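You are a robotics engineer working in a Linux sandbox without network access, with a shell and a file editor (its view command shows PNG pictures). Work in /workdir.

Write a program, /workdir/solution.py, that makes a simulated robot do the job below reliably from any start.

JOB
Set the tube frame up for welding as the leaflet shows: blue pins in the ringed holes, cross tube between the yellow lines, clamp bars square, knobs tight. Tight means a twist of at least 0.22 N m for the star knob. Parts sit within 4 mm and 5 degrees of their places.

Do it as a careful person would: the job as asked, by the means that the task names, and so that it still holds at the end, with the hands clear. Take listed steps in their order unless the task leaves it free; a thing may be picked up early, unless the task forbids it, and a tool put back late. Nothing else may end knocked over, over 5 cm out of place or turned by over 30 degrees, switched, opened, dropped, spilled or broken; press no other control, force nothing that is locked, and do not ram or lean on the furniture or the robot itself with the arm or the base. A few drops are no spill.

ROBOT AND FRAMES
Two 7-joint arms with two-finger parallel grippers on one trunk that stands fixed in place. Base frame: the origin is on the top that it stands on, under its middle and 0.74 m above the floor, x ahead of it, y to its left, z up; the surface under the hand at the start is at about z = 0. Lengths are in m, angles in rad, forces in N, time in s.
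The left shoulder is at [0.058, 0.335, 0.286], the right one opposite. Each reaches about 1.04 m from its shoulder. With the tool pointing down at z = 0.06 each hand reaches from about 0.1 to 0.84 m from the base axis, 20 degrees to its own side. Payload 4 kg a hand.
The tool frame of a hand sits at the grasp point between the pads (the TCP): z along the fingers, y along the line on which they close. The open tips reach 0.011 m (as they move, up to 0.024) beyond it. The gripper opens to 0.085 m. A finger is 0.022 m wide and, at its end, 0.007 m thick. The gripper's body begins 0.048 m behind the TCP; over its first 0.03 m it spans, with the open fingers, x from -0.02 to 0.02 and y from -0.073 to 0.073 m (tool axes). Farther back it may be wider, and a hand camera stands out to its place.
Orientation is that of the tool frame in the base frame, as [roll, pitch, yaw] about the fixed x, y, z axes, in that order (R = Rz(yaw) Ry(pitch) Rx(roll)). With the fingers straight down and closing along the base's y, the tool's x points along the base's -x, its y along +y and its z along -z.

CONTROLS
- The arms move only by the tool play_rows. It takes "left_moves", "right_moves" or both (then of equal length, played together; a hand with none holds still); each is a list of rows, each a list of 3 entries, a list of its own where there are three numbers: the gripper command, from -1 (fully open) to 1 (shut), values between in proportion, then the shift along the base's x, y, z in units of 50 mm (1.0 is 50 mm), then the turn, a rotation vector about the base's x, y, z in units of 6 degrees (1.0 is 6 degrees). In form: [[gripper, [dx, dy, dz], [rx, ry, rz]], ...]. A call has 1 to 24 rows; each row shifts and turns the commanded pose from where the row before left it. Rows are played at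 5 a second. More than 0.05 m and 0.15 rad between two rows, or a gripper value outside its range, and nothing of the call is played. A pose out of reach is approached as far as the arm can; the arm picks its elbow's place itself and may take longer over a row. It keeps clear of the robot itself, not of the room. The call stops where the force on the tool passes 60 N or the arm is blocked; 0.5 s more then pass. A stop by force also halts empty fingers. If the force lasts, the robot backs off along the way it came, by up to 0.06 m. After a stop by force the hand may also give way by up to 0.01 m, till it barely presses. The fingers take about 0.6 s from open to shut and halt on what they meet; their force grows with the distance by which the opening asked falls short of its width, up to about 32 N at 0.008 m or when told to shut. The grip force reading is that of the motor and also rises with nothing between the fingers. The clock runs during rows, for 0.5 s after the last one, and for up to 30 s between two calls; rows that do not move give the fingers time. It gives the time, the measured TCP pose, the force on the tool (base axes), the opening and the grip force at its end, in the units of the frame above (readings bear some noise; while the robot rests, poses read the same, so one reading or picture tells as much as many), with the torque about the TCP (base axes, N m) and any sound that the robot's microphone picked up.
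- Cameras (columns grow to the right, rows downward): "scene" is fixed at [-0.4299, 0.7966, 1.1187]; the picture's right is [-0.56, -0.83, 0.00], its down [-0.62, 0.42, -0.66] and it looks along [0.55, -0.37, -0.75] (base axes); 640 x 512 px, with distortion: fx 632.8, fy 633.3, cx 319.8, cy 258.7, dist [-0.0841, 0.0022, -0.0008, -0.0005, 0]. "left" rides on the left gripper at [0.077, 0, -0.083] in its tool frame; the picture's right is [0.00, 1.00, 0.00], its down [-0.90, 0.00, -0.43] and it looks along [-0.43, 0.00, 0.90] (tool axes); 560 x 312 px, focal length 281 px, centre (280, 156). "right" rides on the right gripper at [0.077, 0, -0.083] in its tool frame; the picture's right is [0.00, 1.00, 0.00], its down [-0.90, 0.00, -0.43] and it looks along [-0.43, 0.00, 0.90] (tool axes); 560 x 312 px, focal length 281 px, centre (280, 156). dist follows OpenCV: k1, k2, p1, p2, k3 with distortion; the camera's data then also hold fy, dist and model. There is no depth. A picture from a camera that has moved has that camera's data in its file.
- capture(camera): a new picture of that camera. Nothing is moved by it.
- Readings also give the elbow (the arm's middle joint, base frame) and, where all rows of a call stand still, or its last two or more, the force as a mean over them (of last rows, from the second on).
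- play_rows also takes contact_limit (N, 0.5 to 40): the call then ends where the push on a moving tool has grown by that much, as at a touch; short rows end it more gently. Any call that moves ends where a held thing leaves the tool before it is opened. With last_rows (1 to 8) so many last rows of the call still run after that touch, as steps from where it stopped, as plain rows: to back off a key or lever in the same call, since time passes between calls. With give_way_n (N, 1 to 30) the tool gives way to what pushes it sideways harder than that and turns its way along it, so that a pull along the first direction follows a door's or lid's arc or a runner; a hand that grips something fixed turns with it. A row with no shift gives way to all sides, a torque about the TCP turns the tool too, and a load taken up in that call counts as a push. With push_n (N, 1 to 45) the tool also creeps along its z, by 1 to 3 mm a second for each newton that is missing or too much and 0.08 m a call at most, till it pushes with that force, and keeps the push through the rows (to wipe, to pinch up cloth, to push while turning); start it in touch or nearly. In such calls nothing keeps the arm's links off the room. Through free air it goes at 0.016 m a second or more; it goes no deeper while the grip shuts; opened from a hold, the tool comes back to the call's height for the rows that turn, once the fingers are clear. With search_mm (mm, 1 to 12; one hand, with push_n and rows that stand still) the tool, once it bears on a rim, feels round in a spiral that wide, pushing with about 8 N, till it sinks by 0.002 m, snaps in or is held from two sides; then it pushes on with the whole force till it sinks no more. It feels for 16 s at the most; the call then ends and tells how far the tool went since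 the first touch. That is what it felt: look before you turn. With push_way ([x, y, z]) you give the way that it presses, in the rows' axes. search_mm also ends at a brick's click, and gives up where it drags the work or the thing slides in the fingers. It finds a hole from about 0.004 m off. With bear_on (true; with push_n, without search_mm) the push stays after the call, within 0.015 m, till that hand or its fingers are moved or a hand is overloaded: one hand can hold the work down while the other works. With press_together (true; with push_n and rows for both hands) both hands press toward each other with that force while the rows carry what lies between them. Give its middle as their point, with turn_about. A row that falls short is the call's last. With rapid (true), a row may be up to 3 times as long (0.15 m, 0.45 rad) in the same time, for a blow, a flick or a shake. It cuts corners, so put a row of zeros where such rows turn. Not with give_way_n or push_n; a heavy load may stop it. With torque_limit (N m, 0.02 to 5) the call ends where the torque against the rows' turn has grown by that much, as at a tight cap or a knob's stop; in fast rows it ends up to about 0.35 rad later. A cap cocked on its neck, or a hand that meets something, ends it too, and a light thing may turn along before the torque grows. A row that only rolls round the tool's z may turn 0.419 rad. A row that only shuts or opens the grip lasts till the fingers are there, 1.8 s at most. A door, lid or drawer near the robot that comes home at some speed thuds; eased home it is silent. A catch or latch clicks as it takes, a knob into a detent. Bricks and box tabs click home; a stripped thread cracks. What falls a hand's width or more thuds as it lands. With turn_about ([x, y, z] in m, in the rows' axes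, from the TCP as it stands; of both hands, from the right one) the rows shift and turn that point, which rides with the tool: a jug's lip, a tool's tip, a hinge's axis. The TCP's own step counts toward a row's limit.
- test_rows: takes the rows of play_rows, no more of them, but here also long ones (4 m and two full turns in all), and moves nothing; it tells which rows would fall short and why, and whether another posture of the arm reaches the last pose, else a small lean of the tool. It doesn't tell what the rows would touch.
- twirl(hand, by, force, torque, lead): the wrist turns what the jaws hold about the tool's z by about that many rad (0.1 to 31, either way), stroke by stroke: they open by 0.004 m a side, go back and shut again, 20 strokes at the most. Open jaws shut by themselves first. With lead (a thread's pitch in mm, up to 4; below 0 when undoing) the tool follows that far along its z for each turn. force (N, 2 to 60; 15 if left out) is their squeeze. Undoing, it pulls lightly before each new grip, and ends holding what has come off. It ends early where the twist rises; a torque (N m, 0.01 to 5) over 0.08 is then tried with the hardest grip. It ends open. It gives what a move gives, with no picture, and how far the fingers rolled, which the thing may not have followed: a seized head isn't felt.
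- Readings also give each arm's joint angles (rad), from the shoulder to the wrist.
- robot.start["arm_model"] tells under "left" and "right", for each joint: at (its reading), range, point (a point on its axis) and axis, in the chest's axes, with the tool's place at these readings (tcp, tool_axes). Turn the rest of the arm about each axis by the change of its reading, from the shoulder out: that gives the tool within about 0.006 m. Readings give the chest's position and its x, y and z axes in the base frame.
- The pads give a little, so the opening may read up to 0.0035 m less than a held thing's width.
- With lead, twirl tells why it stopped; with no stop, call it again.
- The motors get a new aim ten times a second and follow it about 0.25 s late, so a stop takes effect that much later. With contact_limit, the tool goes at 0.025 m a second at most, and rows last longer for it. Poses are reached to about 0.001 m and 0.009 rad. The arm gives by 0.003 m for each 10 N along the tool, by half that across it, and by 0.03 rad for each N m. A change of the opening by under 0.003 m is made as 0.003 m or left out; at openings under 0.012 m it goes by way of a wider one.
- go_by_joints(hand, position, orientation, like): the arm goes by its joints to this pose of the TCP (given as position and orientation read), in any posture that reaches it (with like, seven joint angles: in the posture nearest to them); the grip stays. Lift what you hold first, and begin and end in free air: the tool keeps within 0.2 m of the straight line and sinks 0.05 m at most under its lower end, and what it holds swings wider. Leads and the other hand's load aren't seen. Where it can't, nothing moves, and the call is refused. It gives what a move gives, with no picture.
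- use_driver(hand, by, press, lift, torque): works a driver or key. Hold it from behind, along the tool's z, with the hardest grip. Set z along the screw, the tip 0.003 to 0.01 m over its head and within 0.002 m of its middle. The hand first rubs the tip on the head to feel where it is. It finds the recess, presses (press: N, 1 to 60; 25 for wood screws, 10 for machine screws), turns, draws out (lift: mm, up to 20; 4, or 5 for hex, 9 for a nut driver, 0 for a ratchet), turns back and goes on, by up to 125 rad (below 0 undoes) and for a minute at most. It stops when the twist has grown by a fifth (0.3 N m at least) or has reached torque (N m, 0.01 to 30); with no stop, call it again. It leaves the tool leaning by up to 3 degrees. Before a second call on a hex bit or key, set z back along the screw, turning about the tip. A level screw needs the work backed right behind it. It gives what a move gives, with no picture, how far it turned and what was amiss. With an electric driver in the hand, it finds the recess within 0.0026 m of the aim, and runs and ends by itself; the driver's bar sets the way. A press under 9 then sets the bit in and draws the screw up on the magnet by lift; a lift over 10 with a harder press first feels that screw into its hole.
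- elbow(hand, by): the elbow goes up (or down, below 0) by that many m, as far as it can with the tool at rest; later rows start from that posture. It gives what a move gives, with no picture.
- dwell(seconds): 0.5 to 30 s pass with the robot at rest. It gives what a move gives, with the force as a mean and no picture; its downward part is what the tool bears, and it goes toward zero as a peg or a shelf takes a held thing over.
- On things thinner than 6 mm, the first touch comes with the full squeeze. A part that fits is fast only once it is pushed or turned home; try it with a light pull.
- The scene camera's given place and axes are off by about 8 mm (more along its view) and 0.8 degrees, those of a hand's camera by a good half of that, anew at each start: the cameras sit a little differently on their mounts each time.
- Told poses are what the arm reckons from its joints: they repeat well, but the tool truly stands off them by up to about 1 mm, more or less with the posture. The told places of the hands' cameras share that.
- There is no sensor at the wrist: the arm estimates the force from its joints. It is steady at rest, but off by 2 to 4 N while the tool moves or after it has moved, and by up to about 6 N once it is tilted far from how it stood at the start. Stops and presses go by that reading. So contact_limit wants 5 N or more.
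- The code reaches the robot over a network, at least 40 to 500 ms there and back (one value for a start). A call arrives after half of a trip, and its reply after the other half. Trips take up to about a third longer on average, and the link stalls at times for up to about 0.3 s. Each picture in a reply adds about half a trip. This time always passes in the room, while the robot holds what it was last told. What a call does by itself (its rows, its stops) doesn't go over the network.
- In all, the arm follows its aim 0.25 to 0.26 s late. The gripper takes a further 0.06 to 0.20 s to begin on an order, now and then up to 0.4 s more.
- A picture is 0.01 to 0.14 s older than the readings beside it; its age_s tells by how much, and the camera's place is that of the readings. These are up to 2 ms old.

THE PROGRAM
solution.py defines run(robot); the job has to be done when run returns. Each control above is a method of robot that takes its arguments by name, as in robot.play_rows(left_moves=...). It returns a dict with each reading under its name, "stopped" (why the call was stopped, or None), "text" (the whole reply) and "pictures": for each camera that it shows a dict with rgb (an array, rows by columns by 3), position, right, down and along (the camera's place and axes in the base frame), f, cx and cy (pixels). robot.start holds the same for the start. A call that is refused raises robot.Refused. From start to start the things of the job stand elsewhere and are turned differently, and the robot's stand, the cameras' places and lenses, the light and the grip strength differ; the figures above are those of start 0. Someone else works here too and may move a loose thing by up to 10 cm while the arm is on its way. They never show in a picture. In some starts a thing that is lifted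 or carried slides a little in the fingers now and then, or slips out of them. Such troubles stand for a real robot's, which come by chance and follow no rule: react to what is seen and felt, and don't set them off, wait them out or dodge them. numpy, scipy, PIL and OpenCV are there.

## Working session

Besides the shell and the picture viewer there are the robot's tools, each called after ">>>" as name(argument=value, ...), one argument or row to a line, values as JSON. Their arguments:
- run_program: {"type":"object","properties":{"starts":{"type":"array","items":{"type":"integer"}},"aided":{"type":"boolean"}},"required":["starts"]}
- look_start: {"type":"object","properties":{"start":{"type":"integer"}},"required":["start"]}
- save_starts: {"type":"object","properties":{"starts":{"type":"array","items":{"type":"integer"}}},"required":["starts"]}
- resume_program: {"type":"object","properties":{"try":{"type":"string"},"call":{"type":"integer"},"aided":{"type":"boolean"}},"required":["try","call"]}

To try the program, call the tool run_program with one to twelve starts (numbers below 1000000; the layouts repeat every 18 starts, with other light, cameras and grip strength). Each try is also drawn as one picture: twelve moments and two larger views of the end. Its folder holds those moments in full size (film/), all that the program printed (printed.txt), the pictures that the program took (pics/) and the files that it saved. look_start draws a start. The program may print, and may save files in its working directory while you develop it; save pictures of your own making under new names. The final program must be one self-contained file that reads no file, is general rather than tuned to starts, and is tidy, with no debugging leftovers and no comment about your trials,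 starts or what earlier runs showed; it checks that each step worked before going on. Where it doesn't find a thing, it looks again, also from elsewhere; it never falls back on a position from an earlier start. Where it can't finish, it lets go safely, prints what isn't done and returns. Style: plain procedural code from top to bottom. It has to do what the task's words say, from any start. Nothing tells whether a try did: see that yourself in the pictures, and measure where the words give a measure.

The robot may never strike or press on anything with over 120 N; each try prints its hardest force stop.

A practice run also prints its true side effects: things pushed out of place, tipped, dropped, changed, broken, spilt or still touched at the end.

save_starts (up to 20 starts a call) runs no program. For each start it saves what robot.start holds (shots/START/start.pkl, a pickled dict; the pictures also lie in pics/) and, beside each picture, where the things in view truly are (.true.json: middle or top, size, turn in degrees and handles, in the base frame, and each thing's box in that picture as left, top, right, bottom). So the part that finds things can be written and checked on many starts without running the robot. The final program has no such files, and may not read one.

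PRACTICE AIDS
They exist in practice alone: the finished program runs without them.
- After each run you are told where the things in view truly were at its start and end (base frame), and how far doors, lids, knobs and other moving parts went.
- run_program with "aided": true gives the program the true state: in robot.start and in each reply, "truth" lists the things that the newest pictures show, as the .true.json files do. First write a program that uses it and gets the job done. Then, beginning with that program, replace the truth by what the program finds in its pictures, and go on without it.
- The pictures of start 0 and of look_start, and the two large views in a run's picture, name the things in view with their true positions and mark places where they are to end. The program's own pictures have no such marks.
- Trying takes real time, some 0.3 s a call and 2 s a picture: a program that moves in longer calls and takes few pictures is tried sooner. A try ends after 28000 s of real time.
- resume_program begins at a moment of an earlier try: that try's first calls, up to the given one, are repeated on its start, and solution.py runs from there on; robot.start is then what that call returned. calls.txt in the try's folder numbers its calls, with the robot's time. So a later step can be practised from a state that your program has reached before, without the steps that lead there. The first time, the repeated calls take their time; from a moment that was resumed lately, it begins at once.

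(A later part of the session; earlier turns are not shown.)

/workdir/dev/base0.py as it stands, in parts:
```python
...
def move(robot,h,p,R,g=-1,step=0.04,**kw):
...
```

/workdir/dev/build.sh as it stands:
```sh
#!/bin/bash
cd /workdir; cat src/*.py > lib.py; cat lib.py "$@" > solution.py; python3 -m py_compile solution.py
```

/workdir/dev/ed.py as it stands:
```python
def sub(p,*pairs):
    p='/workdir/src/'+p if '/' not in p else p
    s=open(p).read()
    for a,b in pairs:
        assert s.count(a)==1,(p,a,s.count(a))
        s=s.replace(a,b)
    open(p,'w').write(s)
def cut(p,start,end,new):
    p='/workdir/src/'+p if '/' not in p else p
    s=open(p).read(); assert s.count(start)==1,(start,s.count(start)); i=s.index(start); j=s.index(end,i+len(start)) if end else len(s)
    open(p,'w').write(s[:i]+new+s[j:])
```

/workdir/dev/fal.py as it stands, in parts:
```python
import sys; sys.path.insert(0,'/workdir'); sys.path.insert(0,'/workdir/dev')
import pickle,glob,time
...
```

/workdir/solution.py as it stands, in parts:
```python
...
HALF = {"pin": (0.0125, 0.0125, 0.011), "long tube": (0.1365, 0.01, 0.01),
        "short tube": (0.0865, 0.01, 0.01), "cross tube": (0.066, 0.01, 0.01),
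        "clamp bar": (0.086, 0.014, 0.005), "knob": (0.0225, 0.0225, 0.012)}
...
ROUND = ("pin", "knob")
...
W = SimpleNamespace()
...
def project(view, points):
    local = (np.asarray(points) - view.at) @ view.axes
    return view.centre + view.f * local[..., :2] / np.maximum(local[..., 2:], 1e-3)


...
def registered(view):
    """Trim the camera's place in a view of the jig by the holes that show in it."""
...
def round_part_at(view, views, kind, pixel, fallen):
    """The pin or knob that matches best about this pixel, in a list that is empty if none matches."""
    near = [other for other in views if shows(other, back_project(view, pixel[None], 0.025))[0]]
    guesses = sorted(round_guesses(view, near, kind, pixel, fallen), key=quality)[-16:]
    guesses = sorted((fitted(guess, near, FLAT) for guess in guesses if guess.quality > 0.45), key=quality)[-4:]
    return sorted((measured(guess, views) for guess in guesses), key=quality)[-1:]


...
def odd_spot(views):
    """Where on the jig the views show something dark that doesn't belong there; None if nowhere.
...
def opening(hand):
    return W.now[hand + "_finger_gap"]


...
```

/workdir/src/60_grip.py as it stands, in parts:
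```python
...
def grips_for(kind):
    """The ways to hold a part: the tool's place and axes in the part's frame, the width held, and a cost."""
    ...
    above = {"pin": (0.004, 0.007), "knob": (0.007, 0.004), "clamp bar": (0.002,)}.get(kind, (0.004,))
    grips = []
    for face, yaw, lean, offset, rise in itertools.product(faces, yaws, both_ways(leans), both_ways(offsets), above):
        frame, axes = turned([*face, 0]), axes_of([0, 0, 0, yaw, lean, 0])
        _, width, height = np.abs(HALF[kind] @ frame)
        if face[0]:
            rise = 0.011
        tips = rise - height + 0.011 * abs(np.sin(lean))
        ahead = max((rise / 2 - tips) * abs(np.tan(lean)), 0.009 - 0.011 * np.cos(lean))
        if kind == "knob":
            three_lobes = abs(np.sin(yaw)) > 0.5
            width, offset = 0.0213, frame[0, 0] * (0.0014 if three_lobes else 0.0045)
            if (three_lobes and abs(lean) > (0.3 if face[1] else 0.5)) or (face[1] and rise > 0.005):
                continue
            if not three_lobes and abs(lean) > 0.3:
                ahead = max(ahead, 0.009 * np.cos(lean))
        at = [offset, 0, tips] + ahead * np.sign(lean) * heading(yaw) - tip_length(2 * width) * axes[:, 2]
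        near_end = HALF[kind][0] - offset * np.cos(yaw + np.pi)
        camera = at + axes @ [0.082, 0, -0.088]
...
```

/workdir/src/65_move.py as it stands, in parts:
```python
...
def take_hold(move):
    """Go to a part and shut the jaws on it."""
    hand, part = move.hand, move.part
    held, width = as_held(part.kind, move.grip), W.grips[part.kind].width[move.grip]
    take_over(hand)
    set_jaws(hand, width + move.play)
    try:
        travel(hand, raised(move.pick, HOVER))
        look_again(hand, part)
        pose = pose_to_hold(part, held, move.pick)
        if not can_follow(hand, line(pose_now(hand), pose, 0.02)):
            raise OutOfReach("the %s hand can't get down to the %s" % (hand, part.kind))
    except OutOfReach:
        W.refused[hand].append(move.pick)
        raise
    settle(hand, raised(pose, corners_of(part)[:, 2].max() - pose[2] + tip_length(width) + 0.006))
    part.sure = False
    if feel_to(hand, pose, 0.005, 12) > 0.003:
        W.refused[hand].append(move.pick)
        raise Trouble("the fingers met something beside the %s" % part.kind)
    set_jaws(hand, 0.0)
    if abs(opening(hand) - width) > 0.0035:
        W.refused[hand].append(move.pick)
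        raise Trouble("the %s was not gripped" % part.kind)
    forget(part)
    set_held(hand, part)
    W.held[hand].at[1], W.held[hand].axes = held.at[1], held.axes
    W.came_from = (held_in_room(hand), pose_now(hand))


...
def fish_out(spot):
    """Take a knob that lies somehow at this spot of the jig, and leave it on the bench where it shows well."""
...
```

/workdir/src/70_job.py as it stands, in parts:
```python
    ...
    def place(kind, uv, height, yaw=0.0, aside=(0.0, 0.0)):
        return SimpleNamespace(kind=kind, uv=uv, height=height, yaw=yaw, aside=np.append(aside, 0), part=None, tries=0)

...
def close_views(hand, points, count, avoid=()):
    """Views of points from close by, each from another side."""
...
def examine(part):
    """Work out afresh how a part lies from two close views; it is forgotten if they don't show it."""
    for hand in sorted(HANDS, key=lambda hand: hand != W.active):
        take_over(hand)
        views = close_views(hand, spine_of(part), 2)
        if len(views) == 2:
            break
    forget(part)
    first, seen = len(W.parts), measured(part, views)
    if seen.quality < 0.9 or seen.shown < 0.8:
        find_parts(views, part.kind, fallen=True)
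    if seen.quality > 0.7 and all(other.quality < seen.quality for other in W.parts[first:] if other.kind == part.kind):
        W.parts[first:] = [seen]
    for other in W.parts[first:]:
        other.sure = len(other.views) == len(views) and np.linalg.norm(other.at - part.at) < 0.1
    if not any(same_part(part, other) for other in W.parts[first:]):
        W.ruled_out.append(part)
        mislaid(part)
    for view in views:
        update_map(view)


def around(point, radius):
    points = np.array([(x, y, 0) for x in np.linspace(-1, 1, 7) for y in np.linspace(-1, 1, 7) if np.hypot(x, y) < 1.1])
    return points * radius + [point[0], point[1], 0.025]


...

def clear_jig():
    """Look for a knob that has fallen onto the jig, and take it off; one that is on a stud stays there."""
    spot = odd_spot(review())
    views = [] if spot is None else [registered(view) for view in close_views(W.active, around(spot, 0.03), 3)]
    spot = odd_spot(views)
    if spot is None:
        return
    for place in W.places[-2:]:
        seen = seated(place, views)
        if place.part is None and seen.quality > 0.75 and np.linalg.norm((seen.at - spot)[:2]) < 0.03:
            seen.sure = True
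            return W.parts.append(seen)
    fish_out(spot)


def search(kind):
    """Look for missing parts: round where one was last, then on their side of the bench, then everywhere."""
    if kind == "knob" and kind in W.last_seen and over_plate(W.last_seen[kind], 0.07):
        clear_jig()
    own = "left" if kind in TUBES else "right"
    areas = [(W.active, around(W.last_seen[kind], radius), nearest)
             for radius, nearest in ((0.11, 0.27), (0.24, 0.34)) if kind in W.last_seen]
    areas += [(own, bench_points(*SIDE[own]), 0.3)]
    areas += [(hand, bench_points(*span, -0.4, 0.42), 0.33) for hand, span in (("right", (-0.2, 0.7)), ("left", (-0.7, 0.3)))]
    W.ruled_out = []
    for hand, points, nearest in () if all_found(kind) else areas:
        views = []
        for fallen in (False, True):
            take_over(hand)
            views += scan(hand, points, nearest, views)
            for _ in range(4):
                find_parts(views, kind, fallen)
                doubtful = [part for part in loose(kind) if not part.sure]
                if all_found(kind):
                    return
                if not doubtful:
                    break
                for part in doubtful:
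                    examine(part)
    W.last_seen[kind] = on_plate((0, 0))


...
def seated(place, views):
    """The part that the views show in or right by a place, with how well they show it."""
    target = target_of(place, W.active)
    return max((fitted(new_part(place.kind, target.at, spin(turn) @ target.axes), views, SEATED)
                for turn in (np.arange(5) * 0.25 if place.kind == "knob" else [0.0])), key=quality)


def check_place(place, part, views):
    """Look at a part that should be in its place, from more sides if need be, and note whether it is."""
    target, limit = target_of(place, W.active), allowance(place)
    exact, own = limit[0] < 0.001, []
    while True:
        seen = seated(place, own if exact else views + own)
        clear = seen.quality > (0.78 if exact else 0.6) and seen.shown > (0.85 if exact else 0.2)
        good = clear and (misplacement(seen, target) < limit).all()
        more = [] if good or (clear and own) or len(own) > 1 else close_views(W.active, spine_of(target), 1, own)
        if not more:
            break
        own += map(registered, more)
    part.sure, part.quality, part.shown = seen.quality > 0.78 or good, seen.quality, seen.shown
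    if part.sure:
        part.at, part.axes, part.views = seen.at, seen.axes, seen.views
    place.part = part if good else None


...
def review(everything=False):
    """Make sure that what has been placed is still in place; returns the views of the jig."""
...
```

```bash
cd /workdir && cat > /tmp/e.py <<'EOF'
import sys; sys.path.insert(0,'/workdir/dev')
from ed import *
sub('60_grip.py',
 ('''        ahead = max((rise / 2 - tips) * abs(np.tan(lean)), 0.009 - 0.011 * np.cos(lean))
        if kind == "knob":
''','''        ahead = (rise / 2 - tips) * abs(np.tan(lean))
        if kind in ROUND:
            ahead = max(ahead, (0.005 if kind == "pin" else 0.009) - 0.011 * np.cos(lean))
        if kind == "knob":
'''))
cut('70_job.py','def clear_jig():','def search(kind):','''def search_jig():
    """Look for a knob that has fallen onto the jig; if it can't be made out how it lies, take it off by feel."""
    spot = odd_spot(review())
    views = [] if spot is None else [registered(view) for view in close_views(W.active, around(spot, 0.03), 3)]
    spot = odd_spot(views)
    if spot is None:
        return
    guesses = [seated(place, views) for place in W.places[-2:] if place.part is None]
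    guesses += [guess for view in views[:2] for guess in round_part_at(view, views, "knob", project(view, spot), True)]
    guesses = [guess for guess in guesses if guess.quality > 0.75 and np.linalg.norm((guess.at - spot)[:2]) < 0.03]
    if not guesses:
        return fish_out(spot)
    W.parts.append(max(guesses, key=quality))
    W.parts[-1].sure = True


''')
sub('70_job.py',('        clear_jig()\n','        search_jig()\n'),
 ('np.linalg.norm(other.at - part.at) < 0.1\n','np.linalg.norm(other.at - part.at) < 0.04 + 0.6 * HALF[part.kind][0]\n'))
sub('65_move.py',('''    if abs(opening(hand) - width) > 0.0035:
''','''    narrowest = 0.02 if part.kind == "knob" and not move.place else width - 0.0035
    if not narrowest < opening(hand) < width + 0.0035:
'''))
EOF
python /tmp/e.py && dev/build.sh && cat > /tmp/c.py <<'EOF'
import sys,importlib.util,numpy as np
def ld(p,n):
    s=importlib.util.spec_from_file_location(n,p); m=importlib.util.module_from_spec(s); s.loader.exec_module(m); return m
a=ld('/workdir/good/solution_018.py','a'); b=ld('/workdir/solution.py','b')
for k in a.COUNT:
    ga,gb=a.grips_for(k),b.grips_for(k)
    same=[any(np.abs(gb.at-at).max(1)+np.abs(gb.axes-ax).max((1,2))<1e-5) for at,ax in zip(ga.at,ga.axes)]
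    print(k,len(ga.at),len(gb.at),sum(same), sorted({round(float(ax[2,2]),2) for s,ax in zip(same,ga.axes) if not s}))
EOF
python /tmp/c.py; cd dev; time python g5.py pin 2>&1 | cut -c1-150
```

```text
pin 52 74 40 [-0.52, -0.41, 0.41, 0.52]
long tube 202 284 202 []
short tube 206 206 206 []
cross tube 42 68 42 []
clamp bar 206 288 206 []
knob 208 128 44 [-0.92, -0.85, -0.7, -0.52, -0.41, 0.41, 0.52, 0.7, 0.85, 0.92, 0.98, 1.0]
56.0 t90 pin left direct cost 1.5 w 0.025 play 0.016 pick [-0.77 -0.  ] put [0.8 0. ] cpu 0
56.1 t0 pin right direct cost 0.1 w 0.025 play 0.016 pick [-0.2 -0. ] put [-0.2  0. ] cpu 0
56.2 t79 pin left direct cost 3.2 w 0.025 play 0.008 pick [-0.5  -0.45] put [ 1.02 -0.  ] cpu 0
56.3 t90 pin left direct cost 2.3 w 0.025 play 0.016 pick [-0.55  0.  ] put [1.02 0.  ] cpu 0
56.4 t90 pin left direct cost 4.0 w 0.025 play 0.008 pick [-0.5   0.45] put [1.02 0.  ] cpu 0
57.0 t90 pin left direct cost 2.4 w 0.025 play 0.016 pick [-0.55  0.  ] put [1.02 0.  ] cpu 0
57.1 t0 pin right direct cost 0.1 w 0.025 play 0.016 pick [-0.2 -0. ] put [-0.2  0. ] cpu 0
57.2 t90 pin left DETOUR up 0.00 cost 4.4 w 0.025 play 0.016 pick [-0.01  0.  ] put [-0.01  0.  ] cpu 2
57.3 t90 pin NO WAY cpu 0
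57.4 t90 pin left DETOUR up 0.00 cost 5.4 w 0.025 play 0.016 pick [0.01 0.  ] put [ 0.01 -0.  ] cpu 3
58.0 t0 pin left direct cost 0.1 w 0.025 play 0.016 pick [ 0. -0.] put [-0.  0.] cpu 0
58.1 t91 pin right DETOUR up 0.00 cost 3.8 w 0.025 play 0.016 pick [0.01 0.  ] put [ 0.01 -0.  ] cpu 1
58.2 t90 pin left direct cost 4.0 w 0.025 play 0.008 pick [-0.5  -0.45] put [1.02 0.  ] cpu 0
58.3 t0 pin right direct cost 0.1 w 0.025 play 0.016 pick [0.2 0. ] put [0.2 0. ] cpu 0
58.4 t90 pin right DETOUR up 0.00 cost 4.2 w 0.025 play 0.016 pick [ 0.55 -0.  ] put [ 0.55 -0.  ] cpu 3
61.0 t90 pin right direct cost 3.4 w 0.025 play 0.008 pick [0.5  0.45] put [-1.02  0.  ] cpu 0
61.1 t0 pin left direct cost 0.2 w 0.025 play 0.016 pick [ 0.2 -0. ] put [0.2 0. ] cpu 0
61.2 t90 pin right DETOUR up 0.00 cost 5.2 w 0.025 play 0.008 pick [-0.2 -0. ] put [-0.2 -0. ] cpu 2
62.1 t180 pin left DETOUR up 0.00 cost 5.5 w 0.025 play 0.016 pick [0.4 0. ] put [-1.17 -0.  ] cpu 3
62.2 t90 pin left DETOUR up 0.00 cost 5.8 w 0.038 play 0.016 pick [0.39 0.  ] put [0.79 0.  ] cpu 2
62.3 t90 pin right DETOUR up 0.00 cost 6.0 w 0.025 play 0.016 pick [ 0.55 -0.  ] put [ 0.55 -0.  ] cpu 3
62.4 t0 pin right direct cost 0.0 w 0.025 play 0.016 pick [0. 0.] put [-0.  0.] cpu 0
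62.5 t90 pin right direct cost 4.4 w 0.025 play 0.008 pick [ 0.5  -0.45] put [-1.02 -0.  ] cpu 0
63.0 t2 pin right direct cost 0.1 w 0.025 play 0.016 pick [0.2 0. ] put [0.2 0. ] cpu 0
63.1 t90 pin right DETOUR up 0.00 cost 6.1 w 0.025 play 0.008 pick [ 0.5  -0.45] put [ 0.55 -0.  ] cpu 3
64.0 t90 pin NO WAY cpu 0
64.1 t90 pin left DETOUR up 0.00 cost 5.4 w 0.038 play 0.016 pick [-0.39 -0.  ] put [0.39 0.  ] cpu 1
64.2 t90 pin left direct cost 1.5 w 0.025 play 0.016 pick [-0.77  0.  ] put [0.8 0. ] cpu 0
64.3 t90 pin right DETOUR up 0.00 cost 4.0 w 0.025 play 0.016 pick [-0.01  0.  ] put [-0.01 -0.  ] cpu 2
64.4 t180 pin right DETOUR up 0.00 cost 6.0 w 0.025 play 0.016 pick [-1.15 -0.  ] put [ 0.42 -0.  ] cpu 2
65.0 t0 pin right direct cost 0.1 w 0.025 play 0.016 pick [-0.2 -0. ] put [-0.2  0. ] cpu 0
65.2 t90 pin NO WAY cpu 0
65.3 t0 pin right direct cost 0.0 w 0.025 play 0.016 pick [-0. -0.] put [-0.  0.] cpu 0
65.4 t90 pin NO WAY cpu 0
real	0m30.906s
user	0m30.763s
sys	0m0.340s
```

View /workdir/view/a.png

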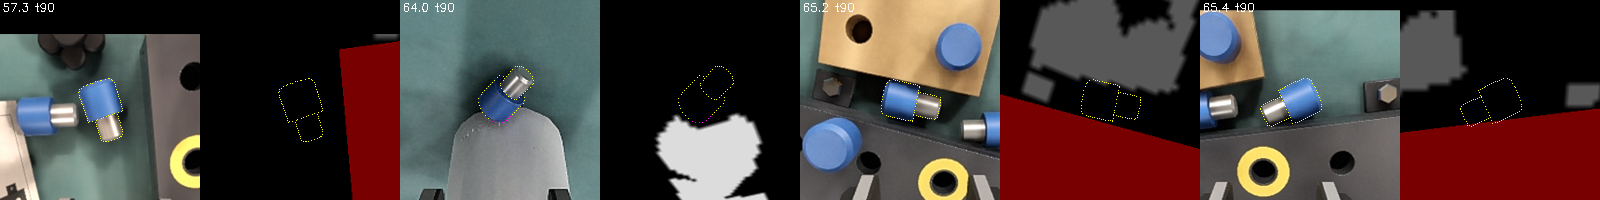

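```bash
cd /workdir && cat > /tmp/e.py <<'EOF'
import sys; sys.path.insert(0,'/workdir/dev')
from ed import *
sub('60_grip.py',('(0.005 if kind == "pin" else 0.009) - 0.011','0.009 - rise * (kind == "pin") - 0.011'))
EOF
python /tmp/e.py && dev/build.sh; cd dev; time python g5.py 2>&1 | cut -c1-150 | grep -v "t0 pin"
```

```text
56.0 t90 pin left direct cost 1.5 w 0.025 play 0.016 pick [-0.77 -0.  ] put [0.8 0. ] cpu 0
56.2 t79 pin left direct cost 3.5 w 0.025 play 0.016 pick [-0.5  -0.45] put [ 1.02 -0.  ] cpu 0
56.3 t90 pin left direct cost 2.3 w 0.025 play 0.016 pick [-0.55  0.  ] put [1.02 0.  ] cpu 0
56.4 t90 pin left direct cost 3.8 w 0.025 play 0.008 pick [-0.5   0.45] put [1.02 0.  ] cpu 0
56.5 t180 knob left DETOUR up 0.00 cost 8.2 w 0.0426 play 0.016 pick [-0.8 -0. ] put [0.77 0.  ] cpu 9
56.6 t56 knob right DETOUR up 1.00 cost 2.2 w 0.0426 play 0.016 pick [0.13 0.  ] put [-0.8  0. ] cpu 2
57.0 t90 pin left direct cost 2.4 w 0.025 play 0.016 pick [-0.55  0.  ] put [1.02 0.  ] cpu 0
57.2 t90 pin left DETOUR up 0.00 cost 5.3 w 0.025 play 0.016 pick [ 0.01 -0.  ] put [0.01 0.39] cpu 1
57.3 t90 pin NO WAY cpu 0
57.4 t90 pin left DETOUR up 0.00 cost 6.1 w 0.025 play 0.016 pick [0.01 0.  ] put [0.01 0.39] cpu 2
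57.5 t180 knob right DETOUR up 0.00 cost 8.2 w 0.0426 play 0.016 pick [-0.8  0. ] put [0.77 0.  ] cpu 6
57.6 t180 knob right DETOUR up 0.00 cost 8.8 w 0.0426 play 0.008 pick [ 0.55 -0.  ] put [-1.02  0.  ] cpu 8
58.1 t91 pin right DETOUR up 0.00 cost 3.8 w 0.025 play 0.016 pick [0.01 0.  ] put [ 0.01 -0.  ] cpu 1
58.2 t90 pin left direct cost 4.3 w 0.025 play 0.016 pick [-0.5  -0.45] put [1.02 0.  ] cpu 0
58.4 t90 pin right DETOUR up 0.00 cost 5.0 w 0.025 play 0.016 pick [0.2 0. ] put [ 0.2 -0. ] cpu 1
58.5 t180 knob right DETOUR up 0.00 cost 8.2 w 0.0426 play 0.016 pick [0.4 0. ] put [-1.17  0.  ] cpu 11
58.6 t53 knob left DETOUR up 1.00 cost 2.8 w 0.0426 play 0.016 pick [-0.09  0.  ] put [-1.02 -0.  ] cpu 8
59.0 t151 knob right DETOUR up -1.00 cost 13.2 w 0.0426 play 0.016 pick [-0.2  0. ] put [-0.2 -0. ] cpu 8
61.0 t90 pin right direct cost 3.3 w 0.025 play 0.008 pick [0.5  0.45] put [-1.02  0.  ] cpu 0
61.2 t90 pin right DETOUR up 0.00 cost 5.2 w 0.025 play 0.008 pick [-0.2 -0. ] put [-0.2 -0. ] cpu 1
61.3 t163 clamp bar left direct cost 0.9 w 0.028 play 0.016 pick [ 0.48 -0.1 ] put [0.2 0. ] cpu 0
61.4 t46 knob NO WAY cpu 0
61.5 t70 knob NO WAY cpu 0
62.0 t177 knob left DETOUR up 0.00 cost 8.5 w 0.0426 play 0.016 pick [-0.8 -0. ] put [0.77 0.  ] cpu 8
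62.1 t180 pin left DETOUR up 0.00 cost 5.5 w 0.025 play 0.016 pick [0.4 0. ] put [-1.17 -0.  ] cpu 3
62.2 t90 pin left DETOUR up 0.00 cost 5.8 w 0.038 play 0.016 pick [0.39 0.  ] put [0.79 0.  ] cpu 1
62.3 t90 pin right DETOUR up 0.00 cost 7.1 w 0.025 play 0.016 pick [-0.01 -0.39] put [-0.01  0.  ] cpu 1
62.5 t90 pin right direct cost 4.6 w 0.025 play 0.016 pick [ 0.5  -0.45] put [-1.02 -0.  ] cpu 0
62.6 t90 clamp bar left DETOUR up 0.79 cost 4.9 w 0.01 play 0.016 pick [0.4 0. ] put [0.24 0.95] cpu 1
62.7 t36 knob right direct cost 0.7 w 0.0426 play 0.016 pick [0.65 0.17] put [-0.  0.] cpu 0
63.0 t2 pin right direct cost 0.1 w 0.025 play 0.016 pick [0.2 0. ] put [0.2 0. ] cpu 0
63.1 t90 pin right DETOUR up 0.00 cost 7.0 w 0.025 play 0.016 pick [ 0.5  -0.45] put [ 0.55 -0.  ] cpu 2
63.2 t0 knob right direct cost 0.0 w 0.0426 play 0.016 pick [-0.  0.] put [-0.  0.] cpu 0
63.3 t53 knob right DETOUR up 1.00 cost 3.6 w 0.0426 play 0.016 pick [-0.23  0.  ] put [-1.15  0.  ] cpu 19
64.0 t90 pin NO WAY cpu 0
64.1 t90 pin right direct cost 2.6 w 0.025 play 0.016 pick [0.42 0.  ] put [-1.15 -0.  ] cpu 0
64.2 t90 pin left direct cost 1.5 w 0.025 play 0.016 pick [-0.77  0.  ] put [0.8 0. ] cpu 0
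64.3 t90 pin right DETOUR up 0.00 cost 4.1 w 0.025 play 0.016 pick [-0.2 -0. ] put [-0.2 -0. ] cpu 1
64.4 t180 pin right DETOUR up 0.00 cost 6.5 w 0.025 play 0.016 pick [0.8 0. ] put [-0.77  0.  ] cpu 3
64.5 t53 knob right DETOUR up 1.00 cost 1.5 w 0.0426 play 0.016 pick [ 0.13 -0.  ] put [-0.8  0. ] cpu 3
64.6 t0 knob left direct cost 0.1 w 0.0426 play 0.016 pick [0. 0.] put [-0.  0.] cpu 0
65.2 t90 pin NO WAY cpu 0
65.4 t90 pin NO WAY cpu 0
65.5 t90 clamp bar left DETOUR up 0.79 cost 3.6 w 0.01 play 0.016 pick [-0.  0.] put [-0.    0.91] cpu 1
65.6 t180 knob right DETOUR up 0.00 cost 7.9 w 0.0426 play 0.016 pick [0.55 0.  ] put [-1.02  0.  ] cpu 8
65.7 t46 knob right DETOUR up 1.00 cost 2.3 w 0.0426 play 0.016 pick [-0.45 -0.  ] put [0.4 0. ] cpu 2
real	1m57.737s
user	1m47.788s
sys	0m9.906s
```

```bash
cd /workdir && cat > /tmp/e.py <<'EOF'
import sys; sys.path.insert(0,'/workdir/dev')
from ed import *
sub('70_job.py',('''    exact, own = limit[0] < 0.001, []
''','''    exact, own = limit[0] < 0.001, []
    least = 0.78 if exact or place.kind == "pin" else 0.6
'''),('seen.quality > (0.78 if exact else 0.6) and','seen.quality > least and'))
EOF
python /tmp/e.py && dev/build.sh dev/log.py dev/drop.py && grep -h "check.*pin" runs/01[3-7]*/printed.txt | grep -o "q[01]\.[0-9]*" | sort | uniq -c | head -20
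```

```text
      1 q0.51
      1 q0.54
      3 q0.61
      2 q0.65
      3 q0.66
      1 q0.67
      1 q0.76
      3 q0.78
      3 q0.79
      2 q0.82
      1 q0.83
      2 q0.85
      2 q0.88
      1 q0.89
      1 q0.92
      3 q0.94
      3 q0.96
      2 q0.97
      2 q0.98
    219 q1.00
```

>>> run_program(
  starts=[66,67,68,69,70,71,72,73],
  aided=true,
)

```text
start 66: the program ran to its end; ended at 993 s after 730 calls; force stops 0; side effects: none; picture: runs/020_start66/film.png
truly, at the start (base frame, m): stop pin middle [0.424, -0.055, 0.025], turned -116.0 degrees; stop pin middle [0.399, -0.108, 0.025], turned -116.0 degrees; stop pin middle [0.374, -0.16, 0.025], turned -116.0 degrees; stop pin middle [0.478, -0.081, 0.025], turned -116.0 degrees; stop pin middle [0.453, -0.134, 0.025], turned -116.0 degrees; stop pin middle [0.428, -0.186, 0.025], turned -116.0 degrees; long mitred tube middle [0.556, 0.577, 0.01], turned -10.0 degrees; short mitred tube middle [0.49, 0.461, 0.01], turned -99.0 degrees; clamp bar middle [0.256, -0.235, 0.005], turned -107.0 degrees; long mitred tube middle [0.518, 0.68, 0.01], turned 4.0 degrees; short mitred tube middle [0.547, 0.452, 0.01], turned -103.0 degrees; clamp bar middle [0.339, -0.323, 0.005], turned -101.0 degrees; cross tube middle [0.674, 0.465, 0.01], turned -124.0 degrees; star knob middle [0.573, -0.112, 0.012], turned 31.0 degrees; star knob middle [0.557, -0.188, 0.012], turned -77.0 degrees; beech pin block middle [0.426, -0.121, 0.011], turned -116.0 degrees
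truly, at the end (base frame, m): stop pin middle [0.33, 0.293, 0.039], turned -90.0 degrees; stop pin middle [0.299, 0.096, 0.039], turned -104.0 degrees; stop pin middle [0.437, 0.327, 0.039], turned -57.0 degrees; stop pin middle [0.528, 0.262, 0.039], turned -78.0 degrees; stop pin middle [0.497, 0.064, 0.039], turned -101.0 degrees; stop pin middle [0.39, 0.03, 0.039], turned 30.0 degrees; long mitred tube middle [0.337, 0.19, 0.046], turned -99.0 degrees; short mitred tube middle [0.432, 0.305, 0.046], turned -9.0 degrees; clamp bar middle [0.256, -0.235, 0.005], turned -107.0 degrees; long mitred tube middle [0.49, 0.166, 0.046], turned 81.0 degrees; short mitred tube middle [0.394, 0.053, 0.046], turned -9.0 degrees; clamp bar middle [0.339, -0.323, 0.005], turned -101.0 degrees; cross tube middle [0.414, 0.178, 0.046], turned 171.0 degrees; star knob middle [0.573, -0.112, 0.012], turned 31.0 degrees; star knob middle [0.557, -0.188, 0.012], turned -77.0 degrees; beech pin block middle [0.425, -0.12, 0.011], turned -115.0 degrees

start 67: the program ran to its end; ended at 2790 s after 1737 calls; force stops 0; side effects: none; picture: runs/020_start67/film.png
truly, at the start (base frame, m): stop pin middle [0.339, -0.066, 0.025], turned -112.0 degrees; stop pin middle [0.317, -0.119, 0.025], turned -112.0 degrees; stop pin middle [0.295, -0.173, 0.025], turned -112.0 degrees; stop pin middle [0.394, -0.089, 0.025], turned -112.0 degrees; stop pin middle [0.372, -0.142, 0.025], turned -112.0 degrees; stop pin middle [0.35, -0.196, 0.025], turned -112.0 degrees; long mitred tube middle [0.462, 0.574, 0.01], turned -7.0 degrees; short mitred tube middle [0.451, 0.43, 0.01], turned -128.0 degrees; clamp bar middle [0.251, -0.249, 0.005], turned -95.0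 degrees; long mitred tube middle [0.539, 0.665, 0.01], turned -38.0 degrees; short mitred tube middle [0.543, 0.417, 0.01], turned -101.0 degrees; clamp bar middle [0.332, -0.366, 0.005], turned -87.0 degrees; cross tube middle [0.6, 0.416, 0.01], turned -99.0 degrees; star knob middle [0.568, -0.171, 0.012], turned 82.0 degrees; star knob middle [0.421, -0.296, 0.012], turned -127.0 degrees; beech pin block middle [0.344, -0.131, 0.011], turned -112.0 degrees
truly, at the end (base frame, m): stop pin middle [0.352, 0.008, 0.039], turned -103.0 degrees; stop pin middle [0.46, 0.035, 0.039], turned -80.0 degrees; stop pin middle [0.505, 0.229, 0.039], turned -57.0 degrees; stop pin middle [0.309, 0.274, 0.039], turned -85.0 degrees; stop pin middle [0.265, 0.08, 0.039], turned -94.0 degrees; stop pin middle [0.419, 0.301, 0.039], turned -49.0 degrees; long mitred tube middle [0.309, 0.172, 0.046], turned 77.0 degrees; short mitred tube middle [0.411, 0.28, 0.046], turned 167.0 degrees; clamp bar middle [0.413, 0.048, 0.062], turned 83.0 degrees; long mitred tube middle [0.461, 0.137, 0.046], turned 77.0 degrees; short mitred tube middle [0.356, 0.03, 0.046], turned -12.0 degrees; clamp bar middle [0.332, -0.366, 0.005], turned -87.0 degrees; cross tube middle [0.384, 0.156, 0.046], turned 167.0 degrees; star knob middle [0.568, -0.171, 0.012], turned 82.0 degrees; star knob middle [0.421, -0.296, 0.012], turned -127.0 degrees; oilstone case middle [0.225, -0.548, 0.023], turned -107.0 degrees

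start 68: the program ran to its end; ended at 765 s after 557 calls; force stops 0; side effects: none; picture: runs/020_start68/film.png
truly, at the start (base frame, m): stop pin middle [0.4, -0.115, 0.025], turned -85.0 degrees; stop pin middle [0.405, -0.173, 0.025], turned -85.0 degrees; stop pin middle [0.41, -0.231, 0.025], turned -85.0 degrees; stop pin middle [0.46, -0.11, 0.025], turned -85.0 degrees; stop pin middle [0.465, -0.168, 0.025], turned -85.0 degrees; stop pin middle [0.47, -0.226, 0.025], turned -85.0 degrees; long mitred tube middle [0.291, 0.564, 0.01], turned 4.0 degrees; short mitred tube middle [0.301, 0.447, 0.01], turned -77.0 degrees; clamp bar middle [0.27, -0.248, 0.005], turned -65.0 degrees; long mitred tube middle [0.362, 0.662, 0.01], turned -169.0 degrees; short mitred tube middle [0.38, 0.454, 0.01], turned -85.0 degrees; clamp bar middle [0.344, -0.411, 0.005], turned -94.0 degrees; cross tube middle [0.494, 0.452, 0.01], turned -100.0 degrees; star knob middle [0.524, -0.135, 0.012], turned -83.0 degrees; star knob middle [0.621, -0.159, 0.012], turned 97.0 degrees; leaflet middle [0.603, 0.157, 0.133], turned -85.0 degrees
truly, at the end (base frame, m): stop pin middle [0.448, 0.045, 0.039], turned -58.0 degrees; stop pin middle [0.472, 0.25, 0.013], turned 26.0 degrees; stop pin middle [0.325, 0.285, 0.039], turned -57.0 degrees; stop pin middle [0.43, 0.244, 0.039], turned -80.0 degrees; stop pin middle [0.23, 0.226, 0.039], turned -34.0 degrees; long mitred tube middle [0.291, 0.564, 0.01], turned 4.0 degrees; short mitred tube middle [0.301, 0.447, 0.01], turned -77.0 degrees; clamp bar middle [0.27, -0.248, 0.005], turned -65.0 degrees; long mitred tube middle [0.362, 0.662, 0.01], turned -169.0 degrees; short mitred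 tube middle [0.38, 0.454, 0.01], turned -85.0 degrees; clamp bar middle [0.344, -0.411, 0.005], turned -94.0 degrees; cross tube middle [0.494, 0.452, 0.01], turned -100.0 degrees; star knob middle [0.524, -0.135, 0.012], turned -83.0 degrees; star knob middle [0.621, -0.159, 0.012], turned 97.0 degrees; oilstone case middle [0.404, -0.582, 0.023], turned -89.0 degrees; punch holder middle [0.174, -0.708, 0.008], turned 5.0 degrees

start 69: the program ran to its end; ended at 1357 s after 885 calls; force stops 0; side effects: none; picture: runs/020_start69/film.png
truly, at the start (base frame, m): stop pin middle [0.413, -0.043, 0.025], turned -81.0 degrees; stop pin middle [0.422, -0.1, 0.025], turned -81.0 degrees; stop pin middle [0.431, -0.158, 0.025], turned -81.0 degrees; stop pin middle [0.472, -0.034, 0.025], turned -81.0 degrees; stop pin middle [0.481, -0.091, 0.025], turned -81.0 degrees; stop pin middle [0.49, -0.148, 0.025], turned -81.0 degrees; long mitred tube middle [0.288, 0.629, 0.01], turned 15.0 degrees; short mitred tube middle [0.295, 0.484, 0.01], turned -80.0 degrees; clamp bar middle [0.453, -0.242, 0.005], turned -76.0 degrees; long mitred tube middle [0.294, 0.731, 0.01], turned -156.0 degrees; short mitred tube middle [0.363, 0.499, 0.01], turned -61.0 degrees; clamp bar middle [0.405, -0.337, 0.005], turned -84.0 degrees; cross tube middle [0.431, 0.544, 0.01], turned -82.0 degrees; star knob middle [0.616, -0.022, 0.012], turned -83.0 degrees; star knob middle [0.554, -0.1, 0.012], turned -63.0 degrees; welding wire pack middle [0.525, 0.75, 0.025], turned -85.0 degrees
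truly, at the end (base frame, m): stop pin middle [0.446, 0.106, 0.039], turned -67.0 degrees; stop pin middle [0.304, 0.336, 0.039], turned -26.0 degrees; stop pin middle [0.356, 0.04, 0.039], turned -49.0 degrees; stop pin middle [0.412, 0.304, 0.039], turned -46.0 degrees; stop pin middle [0.248, 0.072, 0.039], turned -46.0 degrees; stop pin middle [0.214, 0.269, 0.039], turned -1.0 degrees; long mitred tube middle [0.407, 0.201, 0.046], turned 100.0 degrees; short mitred tube middle [0.307, 0.313, 0.046], turned -170.0 degrees; clamp bar middle [0.453, -0.242, 0.005], turned -76.0 degrees; long mitred tube middle [0.253, 0.174, 0.046], turned -80.0 degrees; short mitred tube middle [0.352, 0.062, 0.046], turned 10.0 degrees; clamp bar middle [0.405, -0.337, 0.005], turned -84.0 degrees; cross tube middle [0.33, 0.187, 0.046], turned -170.0 degrees; star knob middle [0.616, -0.022, 0.012], turned -83.0 degrees; oilstone case middle [0.455, -0.521, 0.023], turned -84.0 degrees; leaflet middle [0.619, 0.262, 0.133], turned -82.0 degrees

start 70: the program ran to its end; ended at 1072 s after 757 calls; force stops 0; side effects: none; picture: runs/020_start70/film.png
truly, at the start (base frame, m): stop pin middle [0.392, -0.089, 0.025], turned -80.0 degrees; stop pin middle [0.402, -0.146, 0.025], turned -80.0 degrees; stop pin middle [0.413, -0.203, 0.025], turned -80.0 degrees; stop pin middle [0.451, -0.078, 0.025], turned -80.0 degrees; stop pin middle [0.461, -0.135, 0.025], turned -80.0 degrees; stop pin middle [0.472, -0.192, 0.025], turned -80.0 degrees; long mitred tube middle [0.327, 0.583, 0.01], turned 8.0 degrees; short mitred tube middle [0.307, 0.451, 0.01], turned -70.0 degrees; clamp bar middle [0.485, -0.272, 0.005], turned -75.0 degrees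; long mitred tube middle [0.206, 0.693, 0.01], turned 179.0 degrees; short mitred tube middle [0.376, 0.446, 0.01], turned -85.0 degrees; clamp bar middle [0.383, -0.384, 0.005], turned -81.0 degrees; cross tube middle [0.525, 0.49, 0.01], turned -94.0 degrees; star knob middle [0.608, -0.094, 0.012], turned -69.0 degrees; star knob middle [0.63, -0.192, 0.012], turned -95.0 degrees; welding wire pack middle [0.552, 0.709, 0.025], turned -86.0 degrees
truly, at the end (base frame, m): stop pin middle [0.263, 0.036, 0.039], turned -48.0 degrees; stop pin middle [0.323, 0.299, 0.039], turned -28.0 degrees; stop pin middle [0.43, 0.264, 0.039], turned -25.0 degrees; stop pin middle [0.37, 0.001, 0.039], turned -92.0 degrees; stop pin middle [0.232, 0.234, 0.039], turned -23.0 degrees; stop pin middle [0.462, 0.067, 0.039], turned -47.0 degrees; long mitred tube middle [0.27, 0.138, 0.046], turned -81.0 degrees; short mitred tube middle [0.367, 0.023, 0.046], turned 9.0 degrees; clamp bar middle [0.485, -0.272, 0.005], turned -75.0 degrees; long mitred tube middle [0.423, 0.162, 0.046], turned 99.0 degrees; short mitred tube middle [0.325, 0.276, 0.046], turned 9.0 degrees; clamp bar middle [0.383, -0.384, 0.005], turned -81.0 degrees; cross tube middle [0.346, 0.15, 0.046], turned -171.0 degrees; star knob middle [0.608, -0.094, 0.012], turned -69.0 degrees; star knob middle [0.63, -0.192, 0.012], turned -95.0 degrees; leaflet middle [0.612, 0.188, 0.133], turned -76.0 degrees

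start 71: the program ran to its end; ended at 1263 s after 768 calls; force stops 0; side effects: none; picture: runs/020_start71/film.png
truly, at the start (base frame, m): stop pin middle [0.297, -0.1, 0.025], turned -67.0 degrees; stop pin middle [0.319, -0.153, 0.025], turned -67.0 degrees; stop pin middle [0.342, -0.207, 0.025], turned -67.0 degrees; stop pin middle [0.352, -0.077, 0.025], turned -67.0 degrees; stop pin middle [0.375, -0.13, 0.025], turned -67.0 degrees; stop pin middle [0.397, -0.183, 0.025], turned -67.0 degrees; long mitred tube middle [0.316, 0.639, 0.01], turned 17.0 degrees; short mitred tube middle [0.338, 0.457, 0.01], turned -62.0 degrees; clamp bar middle [0.291, -0.265, 0.005], turned -96.0 degrees; long mitred tube middle [0.465, 0.736, 0.01], turned 178.0 degrees; short mitred tube middle [0.458, 0.46, 0.01], turned -77.0 degrees; clamp bar middle [0.285, -0.339, 0.005], turned -116.0 degrees; cross tube middle [0.54, 0.395, 0.01], turned -89.0 degrees; star knob middle [0.543, -0.105, 0.012], turned -78.0 degrees; star knob middle [0.517, -0.221, 0.012], turned -102.0 degrees; beech pin block middle [0.347, -0.142, 0.011], turned -67.0 degrees
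truly, at the end (base frame, m): stop pin middle [0.367, 0.315, 0.039], turned -16.0 degrees; stop pin middle [0.24, 0.076, 0.039], turned -32.0 degrees; stop pin middle [0.44, 0.055, 0.039], turned -51.0 degrees; stop pin middle [0.461, 0.254, 0.039], turned -135.0 degrees; stop pin middle [0.262, 0.275, 0.039], turned 31.0 degrees; long mitred tube middle [0.428, 0.157, 0.046], turned 84.0 degrees; short mitred tube middle [0.364, 0.292, 0.046], turned 174.0 degrees; clamp bar middle [0.291, -0.265, 0.005], turned -96.0 degrees; long mitred tube middle [0.274, 0.173, 0.046], turned -96.0 degrees; short mitred tube middle [0.337, 0.038, 0.046], turned -6.0 degrees; clamp bar middle [0.285, -0.339, 0.005], turned -116.0 degrees; cross tube middle [0.35, 0.165, 0.046], turned 174.0 degrees; star knob middle [0.543, -0.105, 0.012], turned -78.0 degrees; star knob middle [0.517, -0.221, 0.012], turned -102.0 degrees; beech pin block middle [0.347, -0.142, 0.011], turned -67.0 degrees; leaflet middle [0.674, 0.164, 0.133], turned -97.0 degrees

start 72: the program ran to its end; ended at 1529 s after 881 calls; force stops 0; side effects: none; picture: runs/020_start72/film.png
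truly, at the start (base frame, m): stop pin middle [0.398, -0.046, 0.025], turned -90.0 degrees; stop pin middle [0.399, -0.104, 0.025], turned -90.0 degrees; stop pin middle [0.399, -0.162, 0.025], turned -90.0 degrees; stop pin middle [0.458, -0.045, 0.025], turned -90.0 degrees; stop pin middle [0.459, -0.103, 0.025], turned -90.0 degrees; stop pin middle [0.459, -0.161, 0.025], turned -90.0 degrees; long mitred tube middle [0.312, 0.617, 0.01], turned 18.0 degrees; short mitred tube middle [0.268, 0.474, 0.01], turned -99.0 degrees; clamp bar middle [0.455, -0.232, 0.005], turned -83.0 degrees; long mitred tube middle [0.301, 0.681, 0.01], turned 14.0 degrees; short mitred tube middle [0.351, 0.477, 0.01], turned -74.0 degrees; clamp bar middle [0.454, -0.322, 0.005], turned -65.0 degrees; cross tube middle [0.41, 0.486, 0.01], turned -85.0 degrees; star knob middle [0.678, 0.051, 0.012], turned -175.0 degrees; star knob middle [0.551, -0.11, 0.012], turned 112.0 degrees; beech pin block middle [0.429, -0.104, 0.011], turned -90.0 degrees
truly, at the end (base frame, m): stop pin middle [0.445, 0.102, 0.039], turned -79.0 degrees; stop pin middle [0.357, 0.032, 0.039], turned -77.0 degrees; stop pin middle [0.295, 0.326, 0.039], turned -33.0 degrees; stop pin middle [0.404, 0.298, 0.039], turned -56.0 degrees; stop pin middle [0.249, 0.062, 0.039], turned -51.0 degrees; stop pin middle [0.208, 0.257, 0.039], turned -29.0 degrees; long mitred tube middle [0.25, 0.164, 0.046], turned -78.0 degrees; short mitred tube middle [0.3, 0.304, 0.046], turned -168.0 degrees; clamp bar middle [0.311, 0.253, 0.061], turned -78.0 degrees; long mitred tube middle [0.403, 0.195, 0.046], turned 102.0 degrees; short mitred tube middle [0.354, 0.055, 0.046], turned 12.0 degrees; clamp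 bar middle [0.342, 0.105, 0.061], turned -78.0 degrees; cross tube middle [0.326, 0.179, 0.046], turned -168.0 degrees; star knob middle [0.311, 0.252, 0.078], turned -104.0 degrees; star knob middle [0.511, 0.191, 0.012], turned 45.0 degrees; punch holder middle [0.261, -0.677, 0.008], turned 12.0 degrees

start 73: the program ran to its end; ended at 780 s after 466 calls; force stops 0; side effects: none; picture: runs/020_start73/film.png
truly, at the start (base frame, m): stop pin middle [0.394, -0.104, 0.025], turned -109.0 degrees; stop pin middle [0.375, -0.158, 0.025], turned -109.0 degrees; stop pin middle [0.355, -0.213, 0.025], turned -109.0 degrees; stop pin middle [0.45, -0.124, 0.025], turned -109.0 degrees; stop pin middle [0.431, -0.178, 0.025], turned -109.0 degrees; stop pin middle [0.412, -0.233, 0.025], turned -109.0 degrees; long mitred tube middle [0.499, 0.549, 0.01], turned -12.0 degrees; short mitred tube middle [0.387, 0.427, 0.01], turned -88.0 degrees; clamp bar middle [0.218, -0.225, 0.005], turned -76.0 degrees; long mitred tube middle [0.545, 0.653, 0.01], turned -11.0 degrees; short mitred tube middle [0.52, 0.41, 0.01], turned -83.0 degrees; clamp bar middle [0.301, -0.38, 0.005], turned -92.0 degrees; cross tube middle [0.596, 0.4, 0.01], turned -110.0 degrees; star knob middle [0.54, -0.164, 0.012], turned -94.0 degrees; star knob middle [0.554, -0.246, 0.012], turned -93.0 degrees; beech pin block middle [0.403, -0.168, 0.011], turned -109.0 degrees
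truly, at the end (base frame, m): stop pin middle [0.529, 0.155, 0.013], turned 148.0 degrees; stop pin middle [0.26, 0.064, 0.039], turned 89.0 degrees; stop pin middle [0.303, 0.259, 0.039], turned -47.0 degrees; stop pin middle [0.412, 0.287, 0.039], turned -4.0 degrees; stop pin middle [0.498, 0.217, 0.039], turned -72.0 degrees; stop pin middle [0.456, 0.02, 0.039], turned -100.0 degrees; long mitred tube middle [0.499, 0.549, 0.01], turned -12.0 degrees; short mitred tube middle [0.387, 0.427, 0.01], turned -88.0 degrees; clamp bar middle [0.218, -0.225, 0.005], turned -76.0 degrees; long mitred tube middle [0.545, 0.653, 0.01], turned -11.0 degrees; short mitred tube middle [0.52, 0.41, 0.01], turned -83.0 degrees; clamp bar middle [0.301, -0.38, 0.005], turned -92.0 degrees; cross tube middle [0.596, 0.4, 0.01], turned -110.0 degrees; star knob middle [0.54, -0.164, 0.012], turned -94.0 degrees; star knob middle [0.554, -0.246, 0.012], turned -93.0 degrees; oilstone case middle [0.227, -0.564, 0.023], turned -106.0 degrees
```

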